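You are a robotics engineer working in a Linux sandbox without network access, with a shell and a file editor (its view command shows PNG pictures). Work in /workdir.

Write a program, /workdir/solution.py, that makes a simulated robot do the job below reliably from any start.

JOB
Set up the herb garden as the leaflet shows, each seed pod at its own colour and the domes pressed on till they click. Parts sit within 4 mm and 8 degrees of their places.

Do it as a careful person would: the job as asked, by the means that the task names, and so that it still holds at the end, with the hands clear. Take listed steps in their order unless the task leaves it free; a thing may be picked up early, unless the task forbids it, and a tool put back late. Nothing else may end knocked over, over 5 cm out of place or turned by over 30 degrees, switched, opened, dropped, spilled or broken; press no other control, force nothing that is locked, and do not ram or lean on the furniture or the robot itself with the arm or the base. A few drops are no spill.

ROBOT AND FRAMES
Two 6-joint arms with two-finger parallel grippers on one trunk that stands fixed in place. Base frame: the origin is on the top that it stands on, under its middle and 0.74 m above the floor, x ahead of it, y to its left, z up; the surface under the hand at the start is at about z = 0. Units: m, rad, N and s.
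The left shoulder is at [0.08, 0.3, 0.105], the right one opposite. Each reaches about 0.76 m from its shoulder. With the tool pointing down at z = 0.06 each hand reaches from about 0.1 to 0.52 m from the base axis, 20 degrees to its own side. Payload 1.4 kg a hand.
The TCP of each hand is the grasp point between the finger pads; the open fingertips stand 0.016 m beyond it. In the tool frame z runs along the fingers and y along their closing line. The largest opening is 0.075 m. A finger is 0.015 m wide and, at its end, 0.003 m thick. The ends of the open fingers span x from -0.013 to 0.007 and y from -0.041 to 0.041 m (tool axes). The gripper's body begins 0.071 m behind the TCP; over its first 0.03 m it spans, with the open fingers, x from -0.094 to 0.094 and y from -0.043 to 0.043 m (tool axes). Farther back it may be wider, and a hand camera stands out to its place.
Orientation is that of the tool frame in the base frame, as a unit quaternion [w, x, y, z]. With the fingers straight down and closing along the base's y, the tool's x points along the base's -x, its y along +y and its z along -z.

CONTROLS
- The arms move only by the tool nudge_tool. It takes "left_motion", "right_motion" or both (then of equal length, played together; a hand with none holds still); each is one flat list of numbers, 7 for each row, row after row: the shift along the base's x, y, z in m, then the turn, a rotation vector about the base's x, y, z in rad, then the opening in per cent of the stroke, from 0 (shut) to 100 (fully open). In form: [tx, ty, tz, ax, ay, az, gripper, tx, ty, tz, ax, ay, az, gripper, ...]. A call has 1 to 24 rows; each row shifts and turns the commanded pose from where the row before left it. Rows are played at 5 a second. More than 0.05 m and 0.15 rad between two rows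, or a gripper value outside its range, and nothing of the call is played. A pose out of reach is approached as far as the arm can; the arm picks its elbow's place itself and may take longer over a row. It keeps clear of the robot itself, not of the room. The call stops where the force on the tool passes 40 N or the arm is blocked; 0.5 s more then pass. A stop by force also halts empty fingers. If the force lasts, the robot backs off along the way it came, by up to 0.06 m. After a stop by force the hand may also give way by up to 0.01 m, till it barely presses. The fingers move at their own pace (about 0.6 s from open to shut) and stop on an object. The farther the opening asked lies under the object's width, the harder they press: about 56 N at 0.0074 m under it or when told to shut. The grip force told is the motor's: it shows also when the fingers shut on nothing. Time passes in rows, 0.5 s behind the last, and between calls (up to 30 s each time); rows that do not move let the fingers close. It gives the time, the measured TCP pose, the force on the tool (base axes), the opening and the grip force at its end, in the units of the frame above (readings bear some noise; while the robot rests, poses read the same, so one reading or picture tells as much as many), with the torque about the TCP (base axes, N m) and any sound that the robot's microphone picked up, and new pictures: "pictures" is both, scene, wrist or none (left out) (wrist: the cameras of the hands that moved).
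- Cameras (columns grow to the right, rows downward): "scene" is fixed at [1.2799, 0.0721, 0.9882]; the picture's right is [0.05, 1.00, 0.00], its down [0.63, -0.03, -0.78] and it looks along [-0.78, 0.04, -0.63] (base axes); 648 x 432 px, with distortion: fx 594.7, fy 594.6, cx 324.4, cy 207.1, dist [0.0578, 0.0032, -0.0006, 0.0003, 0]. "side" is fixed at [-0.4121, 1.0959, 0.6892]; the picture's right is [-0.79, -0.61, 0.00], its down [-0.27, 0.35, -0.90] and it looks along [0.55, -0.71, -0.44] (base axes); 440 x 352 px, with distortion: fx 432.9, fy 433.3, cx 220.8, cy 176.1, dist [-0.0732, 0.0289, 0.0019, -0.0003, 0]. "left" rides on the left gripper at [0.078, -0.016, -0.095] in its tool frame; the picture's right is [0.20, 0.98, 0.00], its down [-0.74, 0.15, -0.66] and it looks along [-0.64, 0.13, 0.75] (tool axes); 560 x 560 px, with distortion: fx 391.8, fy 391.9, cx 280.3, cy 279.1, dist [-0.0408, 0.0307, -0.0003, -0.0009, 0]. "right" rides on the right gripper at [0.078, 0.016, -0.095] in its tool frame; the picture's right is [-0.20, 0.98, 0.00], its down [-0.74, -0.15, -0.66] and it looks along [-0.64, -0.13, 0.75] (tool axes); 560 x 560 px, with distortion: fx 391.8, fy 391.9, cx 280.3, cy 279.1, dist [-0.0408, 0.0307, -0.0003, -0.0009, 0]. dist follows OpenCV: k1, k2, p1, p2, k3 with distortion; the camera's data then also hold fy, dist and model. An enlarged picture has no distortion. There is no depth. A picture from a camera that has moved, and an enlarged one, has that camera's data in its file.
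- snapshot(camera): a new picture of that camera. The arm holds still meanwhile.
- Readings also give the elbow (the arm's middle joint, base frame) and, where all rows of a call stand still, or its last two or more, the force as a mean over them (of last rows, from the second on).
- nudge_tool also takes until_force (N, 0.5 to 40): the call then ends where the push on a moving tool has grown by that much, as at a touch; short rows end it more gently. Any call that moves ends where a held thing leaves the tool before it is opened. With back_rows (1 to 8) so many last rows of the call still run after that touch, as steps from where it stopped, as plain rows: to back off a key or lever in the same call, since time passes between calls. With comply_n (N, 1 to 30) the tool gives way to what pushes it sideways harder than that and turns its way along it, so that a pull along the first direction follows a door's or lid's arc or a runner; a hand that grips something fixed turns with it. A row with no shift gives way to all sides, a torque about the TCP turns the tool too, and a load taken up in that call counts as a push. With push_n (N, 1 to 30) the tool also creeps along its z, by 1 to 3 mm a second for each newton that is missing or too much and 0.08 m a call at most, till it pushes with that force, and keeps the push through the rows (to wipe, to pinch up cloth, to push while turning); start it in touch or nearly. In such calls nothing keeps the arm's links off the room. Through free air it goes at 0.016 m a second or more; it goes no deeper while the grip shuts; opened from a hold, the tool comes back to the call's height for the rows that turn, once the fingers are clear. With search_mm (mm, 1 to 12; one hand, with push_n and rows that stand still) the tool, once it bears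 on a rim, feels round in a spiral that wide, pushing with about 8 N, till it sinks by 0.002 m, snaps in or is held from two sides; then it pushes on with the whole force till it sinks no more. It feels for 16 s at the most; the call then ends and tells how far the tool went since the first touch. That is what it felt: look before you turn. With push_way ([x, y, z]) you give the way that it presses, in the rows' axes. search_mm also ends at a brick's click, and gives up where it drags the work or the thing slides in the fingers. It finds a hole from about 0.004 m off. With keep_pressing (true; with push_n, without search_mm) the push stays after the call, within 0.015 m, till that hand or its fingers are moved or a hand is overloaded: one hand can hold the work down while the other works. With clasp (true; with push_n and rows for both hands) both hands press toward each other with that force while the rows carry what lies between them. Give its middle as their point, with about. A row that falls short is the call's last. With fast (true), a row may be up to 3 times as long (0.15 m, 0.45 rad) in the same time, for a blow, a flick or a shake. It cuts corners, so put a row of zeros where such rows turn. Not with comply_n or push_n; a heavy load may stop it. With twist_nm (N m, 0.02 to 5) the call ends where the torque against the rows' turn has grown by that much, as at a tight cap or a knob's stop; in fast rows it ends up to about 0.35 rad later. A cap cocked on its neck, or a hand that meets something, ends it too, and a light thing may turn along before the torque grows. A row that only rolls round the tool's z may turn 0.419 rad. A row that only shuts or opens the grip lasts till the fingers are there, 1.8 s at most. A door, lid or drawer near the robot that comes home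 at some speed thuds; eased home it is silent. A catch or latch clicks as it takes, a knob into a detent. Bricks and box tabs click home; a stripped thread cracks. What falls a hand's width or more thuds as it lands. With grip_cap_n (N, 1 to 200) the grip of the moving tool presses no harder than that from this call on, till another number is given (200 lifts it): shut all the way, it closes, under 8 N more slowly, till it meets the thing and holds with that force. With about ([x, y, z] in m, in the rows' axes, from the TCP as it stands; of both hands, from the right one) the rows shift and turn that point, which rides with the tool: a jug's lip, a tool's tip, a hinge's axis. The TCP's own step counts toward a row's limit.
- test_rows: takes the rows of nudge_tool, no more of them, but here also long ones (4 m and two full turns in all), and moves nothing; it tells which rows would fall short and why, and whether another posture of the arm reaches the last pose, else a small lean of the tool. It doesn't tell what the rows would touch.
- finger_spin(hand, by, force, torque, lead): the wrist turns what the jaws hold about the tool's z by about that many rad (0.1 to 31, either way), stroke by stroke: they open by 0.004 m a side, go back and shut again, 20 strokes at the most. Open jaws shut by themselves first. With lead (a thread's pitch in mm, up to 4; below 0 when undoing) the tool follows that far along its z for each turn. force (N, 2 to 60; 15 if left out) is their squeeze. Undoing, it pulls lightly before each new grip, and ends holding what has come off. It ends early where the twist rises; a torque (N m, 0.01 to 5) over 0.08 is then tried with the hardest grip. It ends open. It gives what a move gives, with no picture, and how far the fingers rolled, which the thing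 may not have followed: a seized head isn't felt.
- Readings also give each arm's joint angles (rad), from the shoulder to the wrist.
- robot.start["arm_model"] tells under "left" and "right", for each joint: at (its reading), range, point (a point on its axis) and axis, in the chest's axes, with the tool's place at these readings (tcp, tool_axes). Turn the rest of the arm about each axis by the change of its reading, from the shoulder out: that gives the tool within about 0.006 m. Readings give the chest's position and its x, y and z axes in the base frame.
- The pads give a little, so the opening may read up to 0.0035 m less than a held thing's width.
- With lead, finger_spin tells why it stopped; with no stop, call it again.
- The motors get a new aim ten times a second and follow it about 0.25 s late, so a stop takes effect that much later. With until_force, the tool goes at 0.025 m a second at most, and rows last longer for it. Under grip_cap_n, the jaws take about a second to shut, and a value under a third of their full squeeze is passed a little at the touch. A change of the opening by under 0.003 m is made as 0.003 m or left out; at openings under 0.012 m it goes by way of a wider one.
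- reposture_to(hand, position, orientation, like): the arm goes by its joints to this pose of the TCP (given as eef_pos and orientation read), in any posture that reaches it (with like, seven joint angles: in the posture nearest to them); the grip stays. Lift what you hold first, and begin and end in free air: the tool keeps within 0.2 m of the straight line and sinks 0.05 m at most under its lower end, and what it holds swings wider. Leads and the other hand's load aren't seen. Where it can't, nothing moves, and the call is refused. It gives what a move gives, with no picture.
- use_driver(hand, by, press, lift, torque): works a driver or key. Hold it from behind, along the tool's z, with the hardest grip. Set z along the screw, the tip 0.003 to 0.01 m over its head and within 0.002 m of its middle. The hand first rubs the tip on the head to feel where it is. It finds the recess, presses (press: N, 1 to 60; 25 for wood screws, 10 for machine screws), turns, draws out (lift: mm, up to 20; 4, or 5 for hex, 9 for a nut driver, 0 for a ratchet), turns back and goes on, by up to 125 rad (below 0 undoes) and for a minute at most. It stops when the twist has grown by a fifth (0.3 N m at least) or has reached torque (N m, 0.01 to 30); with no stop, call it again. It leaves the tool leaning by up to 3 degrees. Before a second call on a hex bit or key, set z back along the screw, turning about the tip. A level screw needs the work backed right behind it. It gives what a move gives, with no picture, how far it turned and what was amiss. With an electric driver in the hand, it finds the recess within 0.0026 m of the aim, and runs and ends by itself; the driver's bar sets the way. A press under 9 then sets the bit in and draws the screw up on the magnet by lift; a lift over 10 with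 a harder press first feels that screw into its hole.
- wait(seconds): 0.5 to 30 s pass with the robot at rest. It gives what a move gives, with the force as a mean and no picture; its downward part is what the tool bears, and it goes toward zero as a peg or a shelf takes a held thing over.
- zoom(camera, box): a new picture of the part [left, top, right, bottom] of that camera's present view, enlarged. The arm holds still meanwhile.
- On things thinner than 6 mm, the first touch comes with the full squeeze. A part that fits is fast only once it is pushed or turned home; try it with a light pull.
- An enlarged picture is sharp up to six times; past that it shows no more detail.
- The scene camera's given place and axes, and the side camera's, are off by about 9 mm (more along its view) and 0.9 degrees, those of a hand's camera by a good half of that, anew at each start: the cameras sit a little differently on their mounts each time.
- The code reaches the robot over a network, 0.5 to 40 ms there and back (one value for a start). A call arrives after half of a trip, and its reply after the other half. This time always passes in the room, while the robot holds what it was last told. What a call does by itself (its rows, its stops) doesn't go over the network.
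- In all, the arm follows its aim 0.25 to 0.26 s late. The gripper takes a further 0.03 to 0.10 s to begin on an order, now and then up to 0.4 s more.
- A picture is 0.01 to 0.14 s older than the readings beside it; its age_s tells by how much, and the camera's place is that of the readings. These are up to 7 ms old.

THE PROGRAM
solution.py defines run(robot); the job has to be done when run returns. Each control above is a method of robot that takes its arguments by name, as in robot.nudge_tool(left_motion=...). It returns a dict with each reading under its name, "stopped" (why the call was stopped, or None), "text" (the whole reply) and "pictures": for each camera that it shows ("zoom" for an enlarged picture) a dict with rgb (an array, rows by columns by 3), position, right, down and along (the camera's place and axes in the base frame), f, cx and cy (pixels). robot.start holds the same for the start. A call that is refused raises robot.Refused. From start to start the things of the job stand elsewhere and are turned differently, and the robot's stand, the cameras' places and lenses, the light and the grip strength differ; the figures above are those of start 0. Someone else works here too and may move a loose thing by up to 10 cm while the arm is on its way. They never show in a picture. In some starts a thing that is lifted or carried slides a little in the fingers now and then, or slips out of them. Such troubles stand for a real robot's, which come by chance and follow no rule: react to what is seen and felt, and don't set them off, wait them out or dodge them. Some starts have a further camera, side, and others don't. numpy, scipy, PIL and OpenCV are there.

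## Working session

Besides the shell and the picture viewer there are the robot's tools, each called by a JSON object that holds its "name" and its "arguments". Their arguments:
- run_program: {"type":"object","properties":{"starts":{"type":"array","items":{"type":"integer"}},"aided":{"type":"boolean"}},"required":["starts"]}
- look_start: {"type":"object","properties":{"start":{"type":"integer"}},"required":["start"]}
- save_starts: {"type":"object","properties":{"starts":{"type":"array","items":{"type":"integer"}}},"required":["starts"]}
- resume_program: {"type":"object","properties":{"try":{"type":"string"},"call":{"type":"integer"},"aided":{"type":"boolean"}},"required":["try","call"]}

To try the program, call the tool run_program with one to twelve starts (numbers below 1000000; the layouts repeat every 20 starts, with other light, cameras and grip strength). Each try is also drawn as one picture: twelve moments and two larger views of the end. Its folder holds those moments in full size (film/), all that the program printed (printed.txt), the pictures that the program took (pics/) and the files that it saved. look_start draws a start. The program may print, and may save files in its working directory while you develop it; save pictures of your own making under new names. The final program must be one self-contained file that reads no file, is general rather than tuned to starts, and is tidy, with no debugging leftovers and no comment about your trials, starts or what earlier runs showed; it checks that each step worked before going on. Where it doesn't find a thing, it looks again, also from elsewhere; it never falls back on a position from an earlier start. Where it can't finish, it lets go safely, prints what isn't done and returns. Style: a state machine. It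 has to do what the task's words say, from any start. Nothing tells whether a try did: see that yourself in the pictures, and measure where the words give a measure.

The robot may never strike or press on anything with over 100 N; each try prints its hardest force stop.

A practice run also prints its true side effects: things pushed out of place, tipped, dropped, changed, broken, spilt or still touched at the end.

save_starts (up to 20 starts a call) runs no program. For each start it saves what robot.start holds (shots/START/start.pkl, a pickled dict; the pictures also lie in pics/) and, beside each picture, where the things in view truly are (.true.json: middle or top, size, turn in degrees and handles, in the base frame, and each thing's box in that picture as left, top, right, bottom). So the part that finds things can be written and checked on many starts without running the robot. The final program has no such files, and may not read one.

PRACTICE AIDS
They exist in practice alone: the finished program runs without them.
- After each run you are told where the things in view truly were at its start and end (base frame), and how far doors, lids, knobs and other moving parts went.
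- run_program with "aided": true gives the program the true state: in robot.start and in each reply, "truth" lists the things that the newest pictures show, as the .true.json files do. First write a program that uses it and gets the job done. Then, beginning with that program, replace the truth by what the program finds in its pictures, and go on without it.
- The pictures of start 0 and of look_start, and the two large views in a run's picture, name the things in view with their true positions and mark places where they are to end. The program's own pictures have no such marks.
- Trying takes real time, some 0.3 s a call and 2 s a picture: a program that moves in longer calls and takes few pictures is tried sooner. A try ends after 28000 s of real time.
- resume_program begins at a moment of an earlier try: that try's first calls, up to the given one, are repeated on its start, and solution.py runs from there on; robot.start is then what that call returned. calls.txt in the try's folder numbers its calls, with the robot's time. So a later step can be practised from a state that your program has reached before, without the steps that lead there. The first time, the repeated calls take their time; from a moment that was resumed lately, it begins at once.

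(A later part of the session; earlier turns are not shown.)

```bash
cd /workdir; for s in 0 15 18 3; do echo == $s; grep -h "grip_c=\(22\|200\)\|^HARD" runs/029_start$s/log.txt | cut -c1-140| head -5; grep -h "TRIAL\|POT GONE" runs/029_start$s/log.txt | cut -c7-120 | head -12; done; grep -h -m2 TEXT runs/029_start15/log.txt | cut -c1-330
```

```text
== 0
#343 grip_c=22 F [-1 3 -1] w 44.4 g 20 z 51.5
#452 grip_c=200 !! heard: crack F [ 1 -2 2] w 34.7 g 50 z 124.0
HARD time: 769.8 left_eef_pos: [0.2892, 0.1179, 0.124] left_orientation: [-0.013, 0.161, 0.986, -0.039] left_wrist_force: [0.6, -2.0, 1.6] l
plain 10 4.2 [0. 1. 1.] [4. 0. 1.] slide [ 0.1 -0. -0.4 0.6 0.2 -0. ]
hookY 10 -0.4 [ 2. -1. 4.] [0. 0. 2.] slide [ 0.3 -0. 0.9 0.2 -0.5 0. ]
hookX 10 9.5 [4. 1. 4.] [-4. -1. 6.] slide [-0.1 -0.4 0.5 -1.2 0.1 0. ]
spiral 10 0.6 [ 4. -1. 2.] [ 0. -1. 1.] slide [ 0.2 -0.3 -0.2 -0.1 -0. 0. ]
seek 10 1.8 [0. 1. 0.] [0. 1. 0.] slide [ 0.2 -0.8 1. -0.6 0.3 -0. ]
plain 10 10.5 [5. 1. 7.] [ 7. -0. 8.] slide [-0. 0.1 -0.7 -0.2 0.1 -0. ]
hookY 10 0.3 [ 4. -1. 2.] [1. 1. 1.] slide [ 0.1 0.1 -0.1 0.2 -0.2 -0. ]
hookX 10 0.9 [4. 0. 2.] [ 2. -1. 4.] slide [ 0.1 -0. -0.2 0.1 -0. -0. ]
spiral 10 9.5 [ 3. -1. 1.] [-1. 0. 8.] slide [ 0.2 -0.5 1.6 -1.8 -0.7 0. ]
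seek 10 0.9 [ 0. -1. 1.] [ 0. -1. 1.] slide [ 0.8 -2.7 6.2 -3.5 0.1 0. ]
plain 10 3.8 [ 4. -2. 3.] [ 7. -2. 1.] slide [ 0. -0. 0.4 -0.1 -0.2 0. ]
hookY 10 -0.7 [ 2. -1. 2.] [-2. -1. 2.] slide [ 0.1 -0.1 -0.3 -0. -0.2 -0. ]
== 15
#375 grip_c=22 F [-2 3 -1] w 44.5 g 18 z 43.7
#412 grip_c=22 F [ 4 -5 0] w 44.5 g 18 z 43.6
#571 grip_c=200 !! heard: crack F [1 1 1] w 35.7 g 43 z 132.8
HARD time: 958.1 left_eef_pos: [0.2735, 0.1187, 0.1328] left_orientation: [0.061, 0.126, 0.99, 0.006] left_wrist_force: [0.6, 0.6, 0.9] left
plain 10 9.5 [3. 0. 3.] [-0. 2. 8.] slide [-0. -0.1 0. -0.2 0.2 -0. ]
hookY 10 0.3 [ 2. -1. 2.] [0. 1. 1.] slide [ 0.1 0.1 0.1 0.1 -0.2 -0. ]
hookX 10 8.6 [ 2. -1. 3.] [-2. 1. 8.] slide [ 0.8 -0. 1.1 -0. -1.6 -0. ]
spiral 10 9.0 [2. 1. 1.] [-2. -1. 7.] slide [ 0.1 -0.1 -0.1 -0.2 -0.3 0. ]
seek 10 -0.3 [0. 0. 0.] [0. 0. 0.] slide [-0.1 0. 2. -0.1 -0.2 -0. ]
plain 10 7.2 [-1. -0. 1.] [3. 0. 2.] slide [-0. 0.3 1.3 -1.3 -1.1 -0. ]
hookY 10 -0.0 [ 2. -1. 1.] [-1. 1. 2.] slide [ 0.1 0.1 0. 0.1 -0.1 -0. ]
hookX 10 1.2 [ 3. -0. 2.] [2. 1. 4.] slide [ 0. -0.1 0.7 -0.3 0.2 -0. ]
spiral 10 6.2 [0. 2. 3.] [-2. -1. 3.] slide [ 0.9 -4.8 3. -13.4 -1. 0. ]
seek 10 0.1 [ 1. -0. 0.] [ 1. -0. 0.] slide [ 0.1 0.1 3.6 1. -0.5 -0. ]
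NE
plain 22 8.4 [ 4. -1. 3.] [ 3. -1. 5.] slide [ 0.1 -0. -0.1 -0.2 -0. 0. ]
== 18
plain 10 8.4 [ 1. -1. 4.] [ 4. -1. 2.] slide [-0. -0.4 1.7 -1.5 -0.3 0. ]
hookY 10 3.7 [ 3. -1. 2.] [4. 0. 1.] slide [ 0.2 -0.2 -0.7 -0.1 -0.2 -0. ]
NE
== 3
#839 grip_c=22 F [-2 2 0] w 44.6 g 17 z 46.1
#884 grip_c=22 F [-2 6 0] w 44.6 g 18 z 46.7
plain 10 7.5 [ 1. -1. 3.] [ 4. -0. 2.] slide [-0.3 0.5 2. -1.2 -1.2 0. ]
hookY 10 6.6 [ 0. -2. 1.] [ 3. -1. 0.] slide [ 0.2 -0. 1.8 -4.1 -3.5 -0. ]
hookX 10 2.9 [4. 0. 4.] [-4. 1. 3.] slide [ 1.8 -5.6 0.2 -8.8 -0.1 0. ]
spiral 10 9.4 [ 4. -0. 2.] [ 1. -1. 10.] slide [ 0.4 0. 0. 0.7 -0.6 -0. ]
seek 10 3.5 [-1. 0. 0.] [-1. 0. 0.] slide [-0.2 -0.8 1.3 -0.9 0.6 -0. ]
plain 10 12.1 [ 5. -0. 6.] [ 2. -2. 10.] slide [ 0.5 -0.4 -0.8 -0.1 0. 0. ]
hookY 10 5.5 [ 0. -1. 2.] [4. 0. 1.] slide [-0.1 0.2 0.3 -0.2 -0.7 -0. ]
hookX 10 5.3 [ 3. -1. 5.] [ 2. -1. 8.] slide [ 0.4 -4.2 2.3 -11.2 0. 0. ]
NE
TEXT time: 314.7 left_eef_pos: [0.2767, 0.2551, 0.0985] left_orientation: [0.042, 0.125, 0.991, -0.029] left_wrist_force: [0.2, 0.2, 0.3] left_mean force: [-0.12, 0.09, 0.71] left_wrist_torque: [0.03, 0.06, -0.02] left_width: 0.0456 left_grip_force: 8.8 left_joint angles: [0.18, -0.101, 0.0, 2.016, 1.141, 1.518, -0.072] left_elb
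TEXT time: 397.8 left_eef_pos: [0.2755, 0.2551, 0.0985] left_orientation: [-0.074, 0.122, 0.99, 0.006] left_wrist_force: [1.0, -0.1, 0.4] left_mean force: [-0.01, -0.11, 0.38] left_wrist_torque: [0.01, 0.02, 0.0] left_width: 0.0456 left_grip_force: 6.9 left_joint angles: [0.211, 0.113, 0.0, 1.848, 1.33, 1.569, -0.035] left_elbow
```

```bash
cd /workdir && wc -l src/*.py && cat mk.sh && cat src/h_job.py
```

```text
   165 src/a_geometry.py
   337 src/b_shapes.py
   172 src/c_filter.py
   388 src/d_vision.py
   281 src/e_arm.py
   163 src/f_plan.py
   264 src/g_world.py
   465 src/h_job.py
  2235 total
#!/bin/bash
# usage: mk.sh 'dict(...)' [extra.py]
cd /workdir
{ cat src/*.py dev/hook.py; sed "s|^_cfg = CFG|_cfg = $1|" dev/log.py; [ -n "$2" ] && cat $2; } > solution.py
python -c "import ast;ast.parse(open('solution.py').read())"
# ----------------------------------------------------------------------------------------------
# The job.

MOST_SETBACKS = 10
MOST_PUSHES = 3
SEATED = 3 * MM            # the height over its seat up to which a part needs no push
NEARLY_SEATED = 4.5 * MM
LONGEST_SLIDE = 9 * MM     # of the fingers along a part that they push
ARM_GIVE = 3 * MM          # by which the readings overstate how deep a fingertip has pushed
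TILTS = (45 * DEG, 75 * DEG)    # of the fingers against a part's axis: the most that is good, and that will do
SET_DOWN_FORCE = 5
CLICK_FORCES = (10, 16, 21, 26)
WIGGLES = (0, 1.4 * MM, 2 * MM)


class State(Enum):
    SURVEY = auto()     # find the things
    CHOOSE = auto()     # take the leaflet's next step and plan it
    FIND = auto()       # look for what is missing
    REACH = auto()      # bring the fingers round the part
    GRASP = auto()      # shut them and lift
    CARRY = auto()      # take the part over its seat
    ALIGN = auto()      # line it up
    INSERT = auto()     # lower it home
    RELEASE = auto()    # let go and back off
    CHECK = auto()      # see whether it sits
    PRESS = auto()      # push it home from above
    RECOVER = auto()    # get clear after a trouble
    FINISH = auto()     # clear the hands and tell what is not done
    DONE = auto()


@dataclass(eq=False)
class Step:
    """One part of the leaflet: it goes to a seat on the part of an earlier step."""
    kind: str
    base: "Step" = None
    seat: tuple = (0, 0, 0)
    label: int = None         # a pod goes by the colour of this label
    part: Thing = None        # once it sits
    clicked: bool = False
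    staged: bool = False      # whether it has been set down on the way
    pushes: int = 0           # with a fingertip, since the part was put in
    setbacks: int = 0

    def local(self):
        return pose(np.array(self.seat) * MM)

    def place(self):
        return self.base.part.frame.pose() @ self.local()

    def misfit(self, part):
        """How far a part lies to the side of the seat, how far above it, and how far it is turned."""
        spec, offset = KINDS[self.kind], inverse(self.place()) @ part.frame.pose()
        turn = abs(heading(offset)) if spec.headings else 0.0
        turn = min(turn, np.pi - turn) if spec.reversible else turn
        return np.linalg.norm(apply(offset, spec.depth * MM * Z)[:2]), offset[2, 3], max(lean(offset), turn)

    def entered_by(self, part):
        """Whether a part is so placed that a push from above may take it home."""
        spec, (aside, height, turn) = KINDS[self.kind], self.misfit(part)
        return aside < 5 * MM and turn < (15 if spec.clicks else 7) * DEG and -5 * MM < height < (spec.depth + 2) * MM


def leaflet():
    tank = Step("tank")
    deck = Step("deck", tank, (0, 0, 66))
    pots = [Step("pot", deck, (*hole, -36.3)) for hole in POT_HOLES]
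    post = Step("post", tank, (*SOCKET, 65.5))
    return [tank, Step("pump", tank, (*CRADLE, 7)), deck, Step("gauge", deck, (*GAUGE_HOLE, -44.2)), *pots,
            *(Step("pod", pot, (0, 0, 4), label) for label, pot in enumerate(pots)),
            *(Step("dome", pot, (0, 0, 46.3)) for pot in pots), post, Step("lamp", post, (0, 0, 116))]


def shows_grille(sight, side):
    """Whether a long face of the pump shows the bars of its grille."""
    across = np.linspace(-13, 13, 53)
    points = np.array([[(15 * side, y, z) for y in across] for z in (10, 14, 18)]) * MM
    light = cv2.remap(sight.view.tones[..., 0], sight.pixels_of(points).astype(np.float32), None, cv2.INTER_LINEAR).mean(0)
    return abs((light - light.mean()) @ np.exp(2j * np.pi * across / 4.1)) / len(across) > 0.015


class Job:
    def __init__(self, robot):
        self.world = World(robot)
        self.rig, self.belief = self.world.rig, self.world.belief
        self.steps = leaflet()
        self.step, self.arm = self.steps[0], self.rig.arms[0]
        self.part = self.plan = self.trouble = None
        self.origin = None              # where the part last rested on the table
        self.base = self.goal = None    # it is on its way to this pose on this thing, or on the table
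        self.spots = []                 # flat places where a part may be set down

    def run(self):
        state = State.SURVEY
        while state is not State.DONE:
            state = self.advance(state)

    def advance(self, state):
        clicks = self.rig.clicks
        try:
            following = getattr(self, state.name.lower())()
        except Trouble as trouble:
            self.trouble = trouble
            self.step.setbacks += 1
            following = State.RECOVER if self.step.setbacks < MOST_SETBACKS + 4 else State.FINISH
        if self.rig.clicks > clicks and self.spec.clicks and self.base and state in (State.INSERT, State.PRESS):
            self.step.clicked = True
        return following

    # What the states share.

    @property
    def spec(self):
        return KINDS[self.step.kind]

    def loose_parts(self):
        used = [step.part for step in self.steps]
        return [thing for thing in self.world.things if thing.kind == self.step.kind and thing not in used]

    def all_at_hand(self):
        return self.world.tank.found and bool(self.loose_parts())

    def target(self):
        return self.base.frame.pose() @ self.goal if self.base else self.goal

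    def grasping(self, distance):
        """The tool's pose at a distance behind its grip on the part."""
        return backed(self.part.frame.pose() @ self.plan.tool, distance)

    def seating(self, height):
        """The tool's pose with the held part at a height over its goal."""
        return raised(self.target(), height) @ inverse(self.part.frame.link.value)

    def height(self):
        return self.step.misfit(self.part)[1]

    def unsettle(self, thing, shift_mm, turn_deg):
        """Allows for a thing having been pushed a little."""
        spin = turn_deg if KINDS[thing.kind].headings else 0
        self.belief.loosen(thing.frame.link, spread(shift_mm, (turn_deg, turn_deg, spin)))

    def look(self, may_be_hidden=False):
        """Takes pictures with the arms that are at work. They have to show the part and, near its seat, the garden."""
        world, part, other = self.world, self.part, self.rig.other(self.arm)
        near = self.base and np.linalg.norm((self.target() - part.frame.pose())[:2, 3]) < 40 * MM
        fits = [world.observe(self.rig.view(arm), part, *([world.tank] if near else []))
                for arm in ([self.arm] if parked(other) else [self.arm, other])]
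        seen = {thing for fit in fits for thing in fit.seen}
        if near and any(fit.share(world.tank) > 0.15 for fit in fits) and not any(map(world.on_tank, seen - {part})):
            raise Unseen(world.tank)
        if part not in seen and (not may_be_hidden or any(fit.lacks(part) for fit in fits)):
            raise Unseen(part)
        return next((fit for fit in fits[::-1] if part in fit.seen), fits[-1])

    def servo(self, goal, onward, point, tolerance):
        """Corrects and looks until a point of the tool is in line with its goal. Returns by how much it is still off."""
        for count in itertools.count():
            tool, hand = goal(), self.arm.hand.pose()
            miss = apply(hand, point) - apply(tool, point)
            aside, askew = np.linalg.norm(np.cross(miss, onward)), np.linalg.norm(rotvec((inverse(tool) @ hand)[:3, :3]))
            if count == 3 or (aside < tolerance * (1 + count / 4) and abs(miss @ onward) < 3 * MM and askew < 1.2 * DEG):
                return aside
            self.rig.settle(self.arm, tool, onward, point, 0.7 * tolerance)
            self.look(may_be_hidden=True)

    def put_back(self):
        self.base, self.goal = None, self.origin
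        return State.CARRY

    def let_go(self):
        arm, part = self.arm, self.part
        arm.held = None
        part.frame.hang_on(self.base and self.base.frame)
        self.unsettle(part, 1, 1.5)
        self.rig.open_to(arm, self.plan.grip.width * MM + PLAY)
        self.rig.withdraw(arm, backed(arm.hand.pose(), STANDOFF))

    # The states.

    def survey(self):
        self.world.survey()
        self.spots = [thing.frame.pose()[:3, 3] for thing in self.world.things if thing.kind == "dome"]
        return State.CHOOSE

    def choose(self):
        self.world.note_bounds()
        for step in self.steps:
            if step.part and not step.part.found:
                step.part = None
        step = next((step for step in self.steps if step.part is None), None)
        if step is None or step.setbacks >= MOST_SETBACKS:
            return State.FINISH
        if step is not self.step:
            self.step, self.part, self.origin, self.trouble = step, None, None, None
        if step.label is not None:
            step.kind = self.world.label_colours()[step.label] + " pod"
        if not self.all_at_hand():
            return State.FIND
        if step.base is None:
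            step.part = self.world.tank
            return State.CHOOSE
        parts = sorted(self.loose_parts(), key=lambda thing: np.linalg.norm((thing.frame.pose() - step.place())[:3, 3]))
        if step.entered_by(parts[0]) and (step.pushes < MOST_PUSHES or step.clicked):
            self.part, self.base, self.goal = parts[0], step.base.part, step.local()
            self.part.frame.hang_on(self.base.frame)
            return State.CHECK
        for steepest, self.base, self.part in itertools.product(TILTS, (step.base.part, None), parts):
            self.plan = self.plan_move(steepest)
            if self.plan:
                self.arm = self.plan.arm
                self.goal = inverse(self.base.frame.pose()) @ self.plan.goal if self.base else self.plan.goal
                return State.REACH
        step.setbacks += 3
        return State.FIND

    def plan_move(self, steepest):
        """Plans the part's way to its seat or, with no base, to where it can be taken anew."""
        spec, start, place = self.spec, self.part.frame.pose(), self.step.place()
        rooms = [self.world.room(arm, self.part, self.part.points()[:, 2].min()) for arm in self.rig.arms]
        if self.base:
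            return plan_transfer(rooms, spec, start, place, spec.hover * MM, steepest, whim=float(self.step.setbacks > 1))
        here = np.r_[apply(start, np.array(spec.grips[0].point) * MM)[:2], rooms[0].floor]
        spots = [here] if spec.flat or lean(start) > 45 * DEG else self.spots
        return plan_staging(rooms, spec, start, place, spots, steepest)

    def find(self):
        lost = [thing.middle() for thing in (self.world.tank, self.part, *self.world.everything)
                if thing and not thing.found and thing.kind in ("tank", self.step.kind)]
        near = next(place for place in (*lost, *self.spots, np.mean(WORK_AREA, 0)) if place[0] > WORK_AREA[0][0])
        hints = [(thing, None, thing.frame.pose()) for thing in self.world.everything]
        if self.step.base and self.world.tank.found:
            hints += [(thing, self.step.base.part.frame, self.step.local())
                      for thing in self.world.everything if thing.kind == self.step.kind]
        fallen = [self.step.kind] if isinstance(self.trouble, Slipped) or self.step.setbacks >= 3 else []
        self.world.search(self.all_at_hand, near * [1, 1, 0.5], hints, fallen)
        if not self.all_at_hand():
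            self.step.setbacks += 3
        if self.arm.held:
            return State.CARRY if self.world.tank.found else self.put_back()
        return State.CHOOSE

    def reach(self):
        arm, part, planned = self.arm, self.part, self.part.frame.pose()
        self.world.park(self.rig.other(arm))
        arm.opening = self.plan.grip.width * MM + PLAY
        self.world.travel(arm, arm.joints_for(self.grasping(STANDOFF)))
        sight = self.look().seen[part]
        facing = unit(inverse(sight.relative())[:3, 3])[0]
        if part.kind == "pump" and abs(facing) > 0.3 and shows_grille(sight, np.sign(facing)) != (facing < 0):
            part.frame.turn_round()
        moved = log(inverse(planned) @ part.frame.pose())
        if np.linalg.norm(moved[:3]) > 20 * MM or np.linalg.norm(moved[3:]) > 12 * DEG:
            self.step.setbacks += 1
            return State.CHOOSE
        onward = self.grasping(0)[:3, 2]
        self.servo(lambda: self.grasping(STANDOFF), onward, PAD, 3 * MM)
        self.rig.glide(arm, self.grasping(0))
        self.look()
        if self.servo(lambda: self.grasping(0), onward, PAD, 2 * MM) > 4.5 * MM:
            raise Blocked
        return State.GRASP

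    def grasp(self):
        arm, part, width = self.arm, self.part, self.plan.grip.width * MM
        if self.origin is None or not self.world.on_tank(part):
            self.origin = part.frame.pose()
        part.frame.hang_on(arm.hand)
        self.rig.open_to(arm, 0, self.spec.squeeze)
        self.unsettle(part, 1.5, 1.5)
        self.look(may_be_hidden=True)
        pads = apply(inverse(self.grasping(0)) @ arm.hand.pose(), PAD) - PAD
        if not width - 4.5 * MM < arm.width < width + 1.5 * MM or np.linalg.norm(pads) > 6.5 * MM:
            raise Blocked
        arm.held, arm.least_width = part, min(0.6 * arm.width, arm.width - 3 * MM)
        self.step.clicked, self.step.pushes = False, 0
        self.rig.withdraw(arm, raised(arm.hand.pose(), LIFT))
        self.unsettle(part, 0.7, 1.5)
        self.look(may_be_hidden=True)
        return State.CARRY

    def carry(self):
        arm, goal = self.arm, self.goal
        for turn in filter(self.spec.turnable, np.array([0, 15, -15, 30, -30, 60, -60, 180, 0]) * DEG):
            self.goal = goal @ pose(rotation=rot(Z, turn))
            reachable = min(margin(arm.joints_for(self.seating(height))) for height in (0, self.plan.hover)) > 0.02
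            if reachable:
                break
        if self.base and (not reachable or self.step.setbacks >= MOST_SETBACKS):
            return self.put_back()
        self.world.park(self.rig.other(arm))
        self.world.travel(arm, arm.joints_for(self.seating(self.plan.hover)))
        self.unsettle(self.part, 0.5, 1)
        if self.base and self.spec.hides_seat:
            self.world.watch(self.rig.other(arm), self.target()[:3, 3])
        return State.ALIGN

    def align(self):
        in_hole = self.base or (not self.spec.flat and self.goal[2, 3] < 10 * MM)
        entry, tolerance = ((self.spec.depth + 5) * MM, 0.9 * MM) if in_hole else (6 * MM, 4 * MM)
        if self.look().lacks(self.base):
            raise Unseen(self.base)
        point = self.part.frame.link.value[:3, 3]
        self.servo(lambda: self.seating(max(self.plan.hover, entry)), -Z, point, tolerance + 1.6 * MM)
        self.rig.glide(self.arm, self.seating(entry))
        self.unsettle(self.part, 0.3, 0.3)
        self.look(may_be_hidden=True)
        self.servo(lambda: self.seating(entry), -Z, point, tolerance)
        return State.INSERT

    def insert(self):
        arm, spec, step = self.arm, self.spec, self.step
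        if not self.base:
            self.rig.lower(arm, self.seating(2 * MM))
            self.rig.press(arm, SET_DOWN_FORCE)
            step.setbacks += step.staged
            step.staged = True
            return State.RELEASE
        for radius in WIGGLES:
            if radius:
                self.wiggle(radius)
            self.rig.lower(arm, self.seating(2 * MM))
            height = self.sunk()
            if spec.snug and height < spec.snug * MM and step.misfit(self.part)[0] < max(1.5 * MM, (spec.depth * MM - height) / 2):
                self.rig.press(arm, spec.push)
                self.sunk()
                return State.RELEASE
            if height < (spec.depth - 5) * MM:
                for force in (spec.push, min(spec.push + 10, spec.squeeze)):
                    self.rig.press(arm, force)
                    if self.sunk() < NEARLY_SEATED:
                        break
                aside, height, _ = step.misfit(self.part)
                if (aside < 12 * MM and abs(height) < NEARLY_SEATED) or (step.setbacks and step.entered_by(self.part)):
                    return State.RELEASE
                break
        step.setbacks += 1
        self.rig.ease(arm)
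        self.rig.withdraw(arm, raised(arm.hand.pose(), (spec.depth + 10) * MM - self.height()))
        self.unsettle(self.part, 1, 1.5)
        return State.CARRY

    def wiggle(self, radius):
        """Leads the part round in small circles while it sinks past the rim of its seat."""
        shares = np.linspace(0, 1, 22)
        heights = (self.spec.depth + 1 - 5 * shares) * MM
        offsets = [rot(Z, 7 * np.pi * share) @ X * radius * min(1.3 - 0.6 * share, 8 - 8 * share) for share in shares]
        path = [self.arm.joints_for(pose(offset) @ self.seating(height)) for offset, height in zip(offsets, heights)]
        if min(map(margin, path)) > 0:
            self.rig.follow(self.arm, path)

    def sunk(self):
        """How high the held part still is after a push, which may have slid the fingers along it."""
        part = self.part
        self.unsettle(part, (0.7, 0.7, 2), 1)
        if -LONGEST_SLIDE < self.height() < 0:
            part.frame.link.value = part.frame.link.value @ pose(-self.height() * Z)
        if not KINDS[self.base.kind].large:
            self.unsettle(self.base, (1, 1, 0), 0.5)
        self.look(may_be_hidden=True)
        return self.height()

    def release(self):
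        self.rig.ease(self.arm)
        self.let_go()
        if not self.base:
            self.unsettle(self.part, 1, 3)
            self.part.frame.pin(None, self.goal, spread(99, (1, 1, 99)), pose(rotation=self.goal[:3, :3]))
        return State.CHECK

    def check(self):
        step, part = self.step, self.part
        if step.clicked:
            step.part = part
            part.frame.put(self.base.frame, step.local(), spread(0.7, (1, 1, 0)))
            return State.CHOOSE
        seen = part in self.look(may_be_hidden=True).seen
        if not self.base:
            return State.CHOOSE
        if not seen or not step.entered_by(part) or (self.height() > SEATED and not self.spec.clicks):
            self.unsettle(part, 1.5, 2)
            seen |= bool(self.world.inspect(part, (self.arm, self.rig.other(self.arm))))
        if not seen:
            raise Unseen(part)
        low = self.height() < (NEARLY_SEATED if step.pushes == MOST_PUSHES else SEATED)
        pushed_enough = step.pushes >= (MOST_PUSHES if self.spec.clicks else bool(self.spec.snug))
        if step.entered_by(part) and low and pushed_enough:
            step.part = part
            if self.spec.reversible and abs(heading(part.frame.link.value)) > np.pi / 2:
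                part.frame.turn_round()
            seated = step.local() @ pose(rotation=rot(Z, heading(part.frame.link.value)))
            part.frame.pin(self.base.frame, seated, spread((2, 2, 0.5), (1, 1, 99)))
            return State.CHOOSE
        if step.entered_by(part) and step.pushes < MOST_PUSHES:
            return State.PRESS
        step.setbacks += 1
        return State.CHOOSE

    def press(self):
        part, clicks = self.part, self.rig.clicks
        top = np.array(self.spec.top) * MM
        self.step.pushes += 1
        arm, rotation = plan_press([self.world.room(arm) for arm in self.rig.arms], apply(part.frame.pose(), top))
        self.arm = arm

        def over(height):
            return pose(apply(part.frame.pose(), top) + height * Z, rotation) @ pose(-FINGERTIP)

        self.world.park(self.rig.other(arm))
        self.world.travel(arm, arm.joints_for(over(25 * MM)))
        self.rig.open_to(arm, 0, 10)
        self.look()
        self.servo(lambda: over(10 * MM), -Z, FINGERTIP, 1.5 * MM)
        self.rig.lower(arm, over(2 * MM))
        for force in CLICK_FORCES if self.spec.clicks else (self.spec.push + 4 * self.step.pushes,):
            self.rig.press(arm, force)
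            if self.rig.clicks > clicks or np.linalg.norm((over(0) - arm.hand.pose())[:2, 3]) > 6 * MM:
                break
        sunk = np.clip((over(0) - arm.hand.pose())[2, 3] - ARM_GIVE, 0, max(self.height(), 0))
        part.frame.link.value = raised(part.frame.link.value, -sunk)
        self.rig.ease(arm)
        self.rig.withdraw(arm, raised(arm.hand.pose(), 25 * MM))
        self.unsettle(part, (1, 1, 3), 3)
        return State.CHECK

    def recover(self):
        arm, part, trouble = self.arm, self.part, self.trouble
        unseen = trouble.args[0] if isinstance(trouble, Unseen) else None
        if isinstance(trouble, Slipped):
            arm.held = None
            self.world.lose(part)
        self.rig.ease(arm)
        if arm.held and unseen is part and not self.base:
            self.rig.lower(arm, self.seating(0))
            return State.RELEASE
        if part and part.frame.parent is arm.hand and not arm.held:
            self.base = None
            self.let_go()
        elif arm.opening and not arm.held:
            self.rig.withdraw(arm, backed(arm.hand.pose(), STANDOFF / 2))
        self.world.rise(arm, max(arm.hand.pose()[2, 3] + 40 * MM, 0.2))
        if unseen and unseen is not arm.held:
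            self.world.lose(unseen)
        if arm.held and unseen and unseen is not self.world.tank:
            return self.put_back()
        return State.FIND

    def finish(self):
        with contextlib.suppress(Trouble):
            if self.arm.held:
                self.base = None
                self.rig.lower(self.arm, raised(self.arm.hand.pose(), -self.part.points()[:, 2].min()))
                self.rig.press(self.arm, 4)
                self.rig.ease(self.arm)
                self.let_go()
        for arm in self.rig.arms:
            with contextlib.suppress(Trouble):
                self.world.park(arm)
        left = [step.kind for step in self.steps if step.part is None]
        print("Not done: " + ", ".join(left) if left else "The herb garden is set up.")
        return State.DONE


def run(robot):
    Job(robot).run()
```

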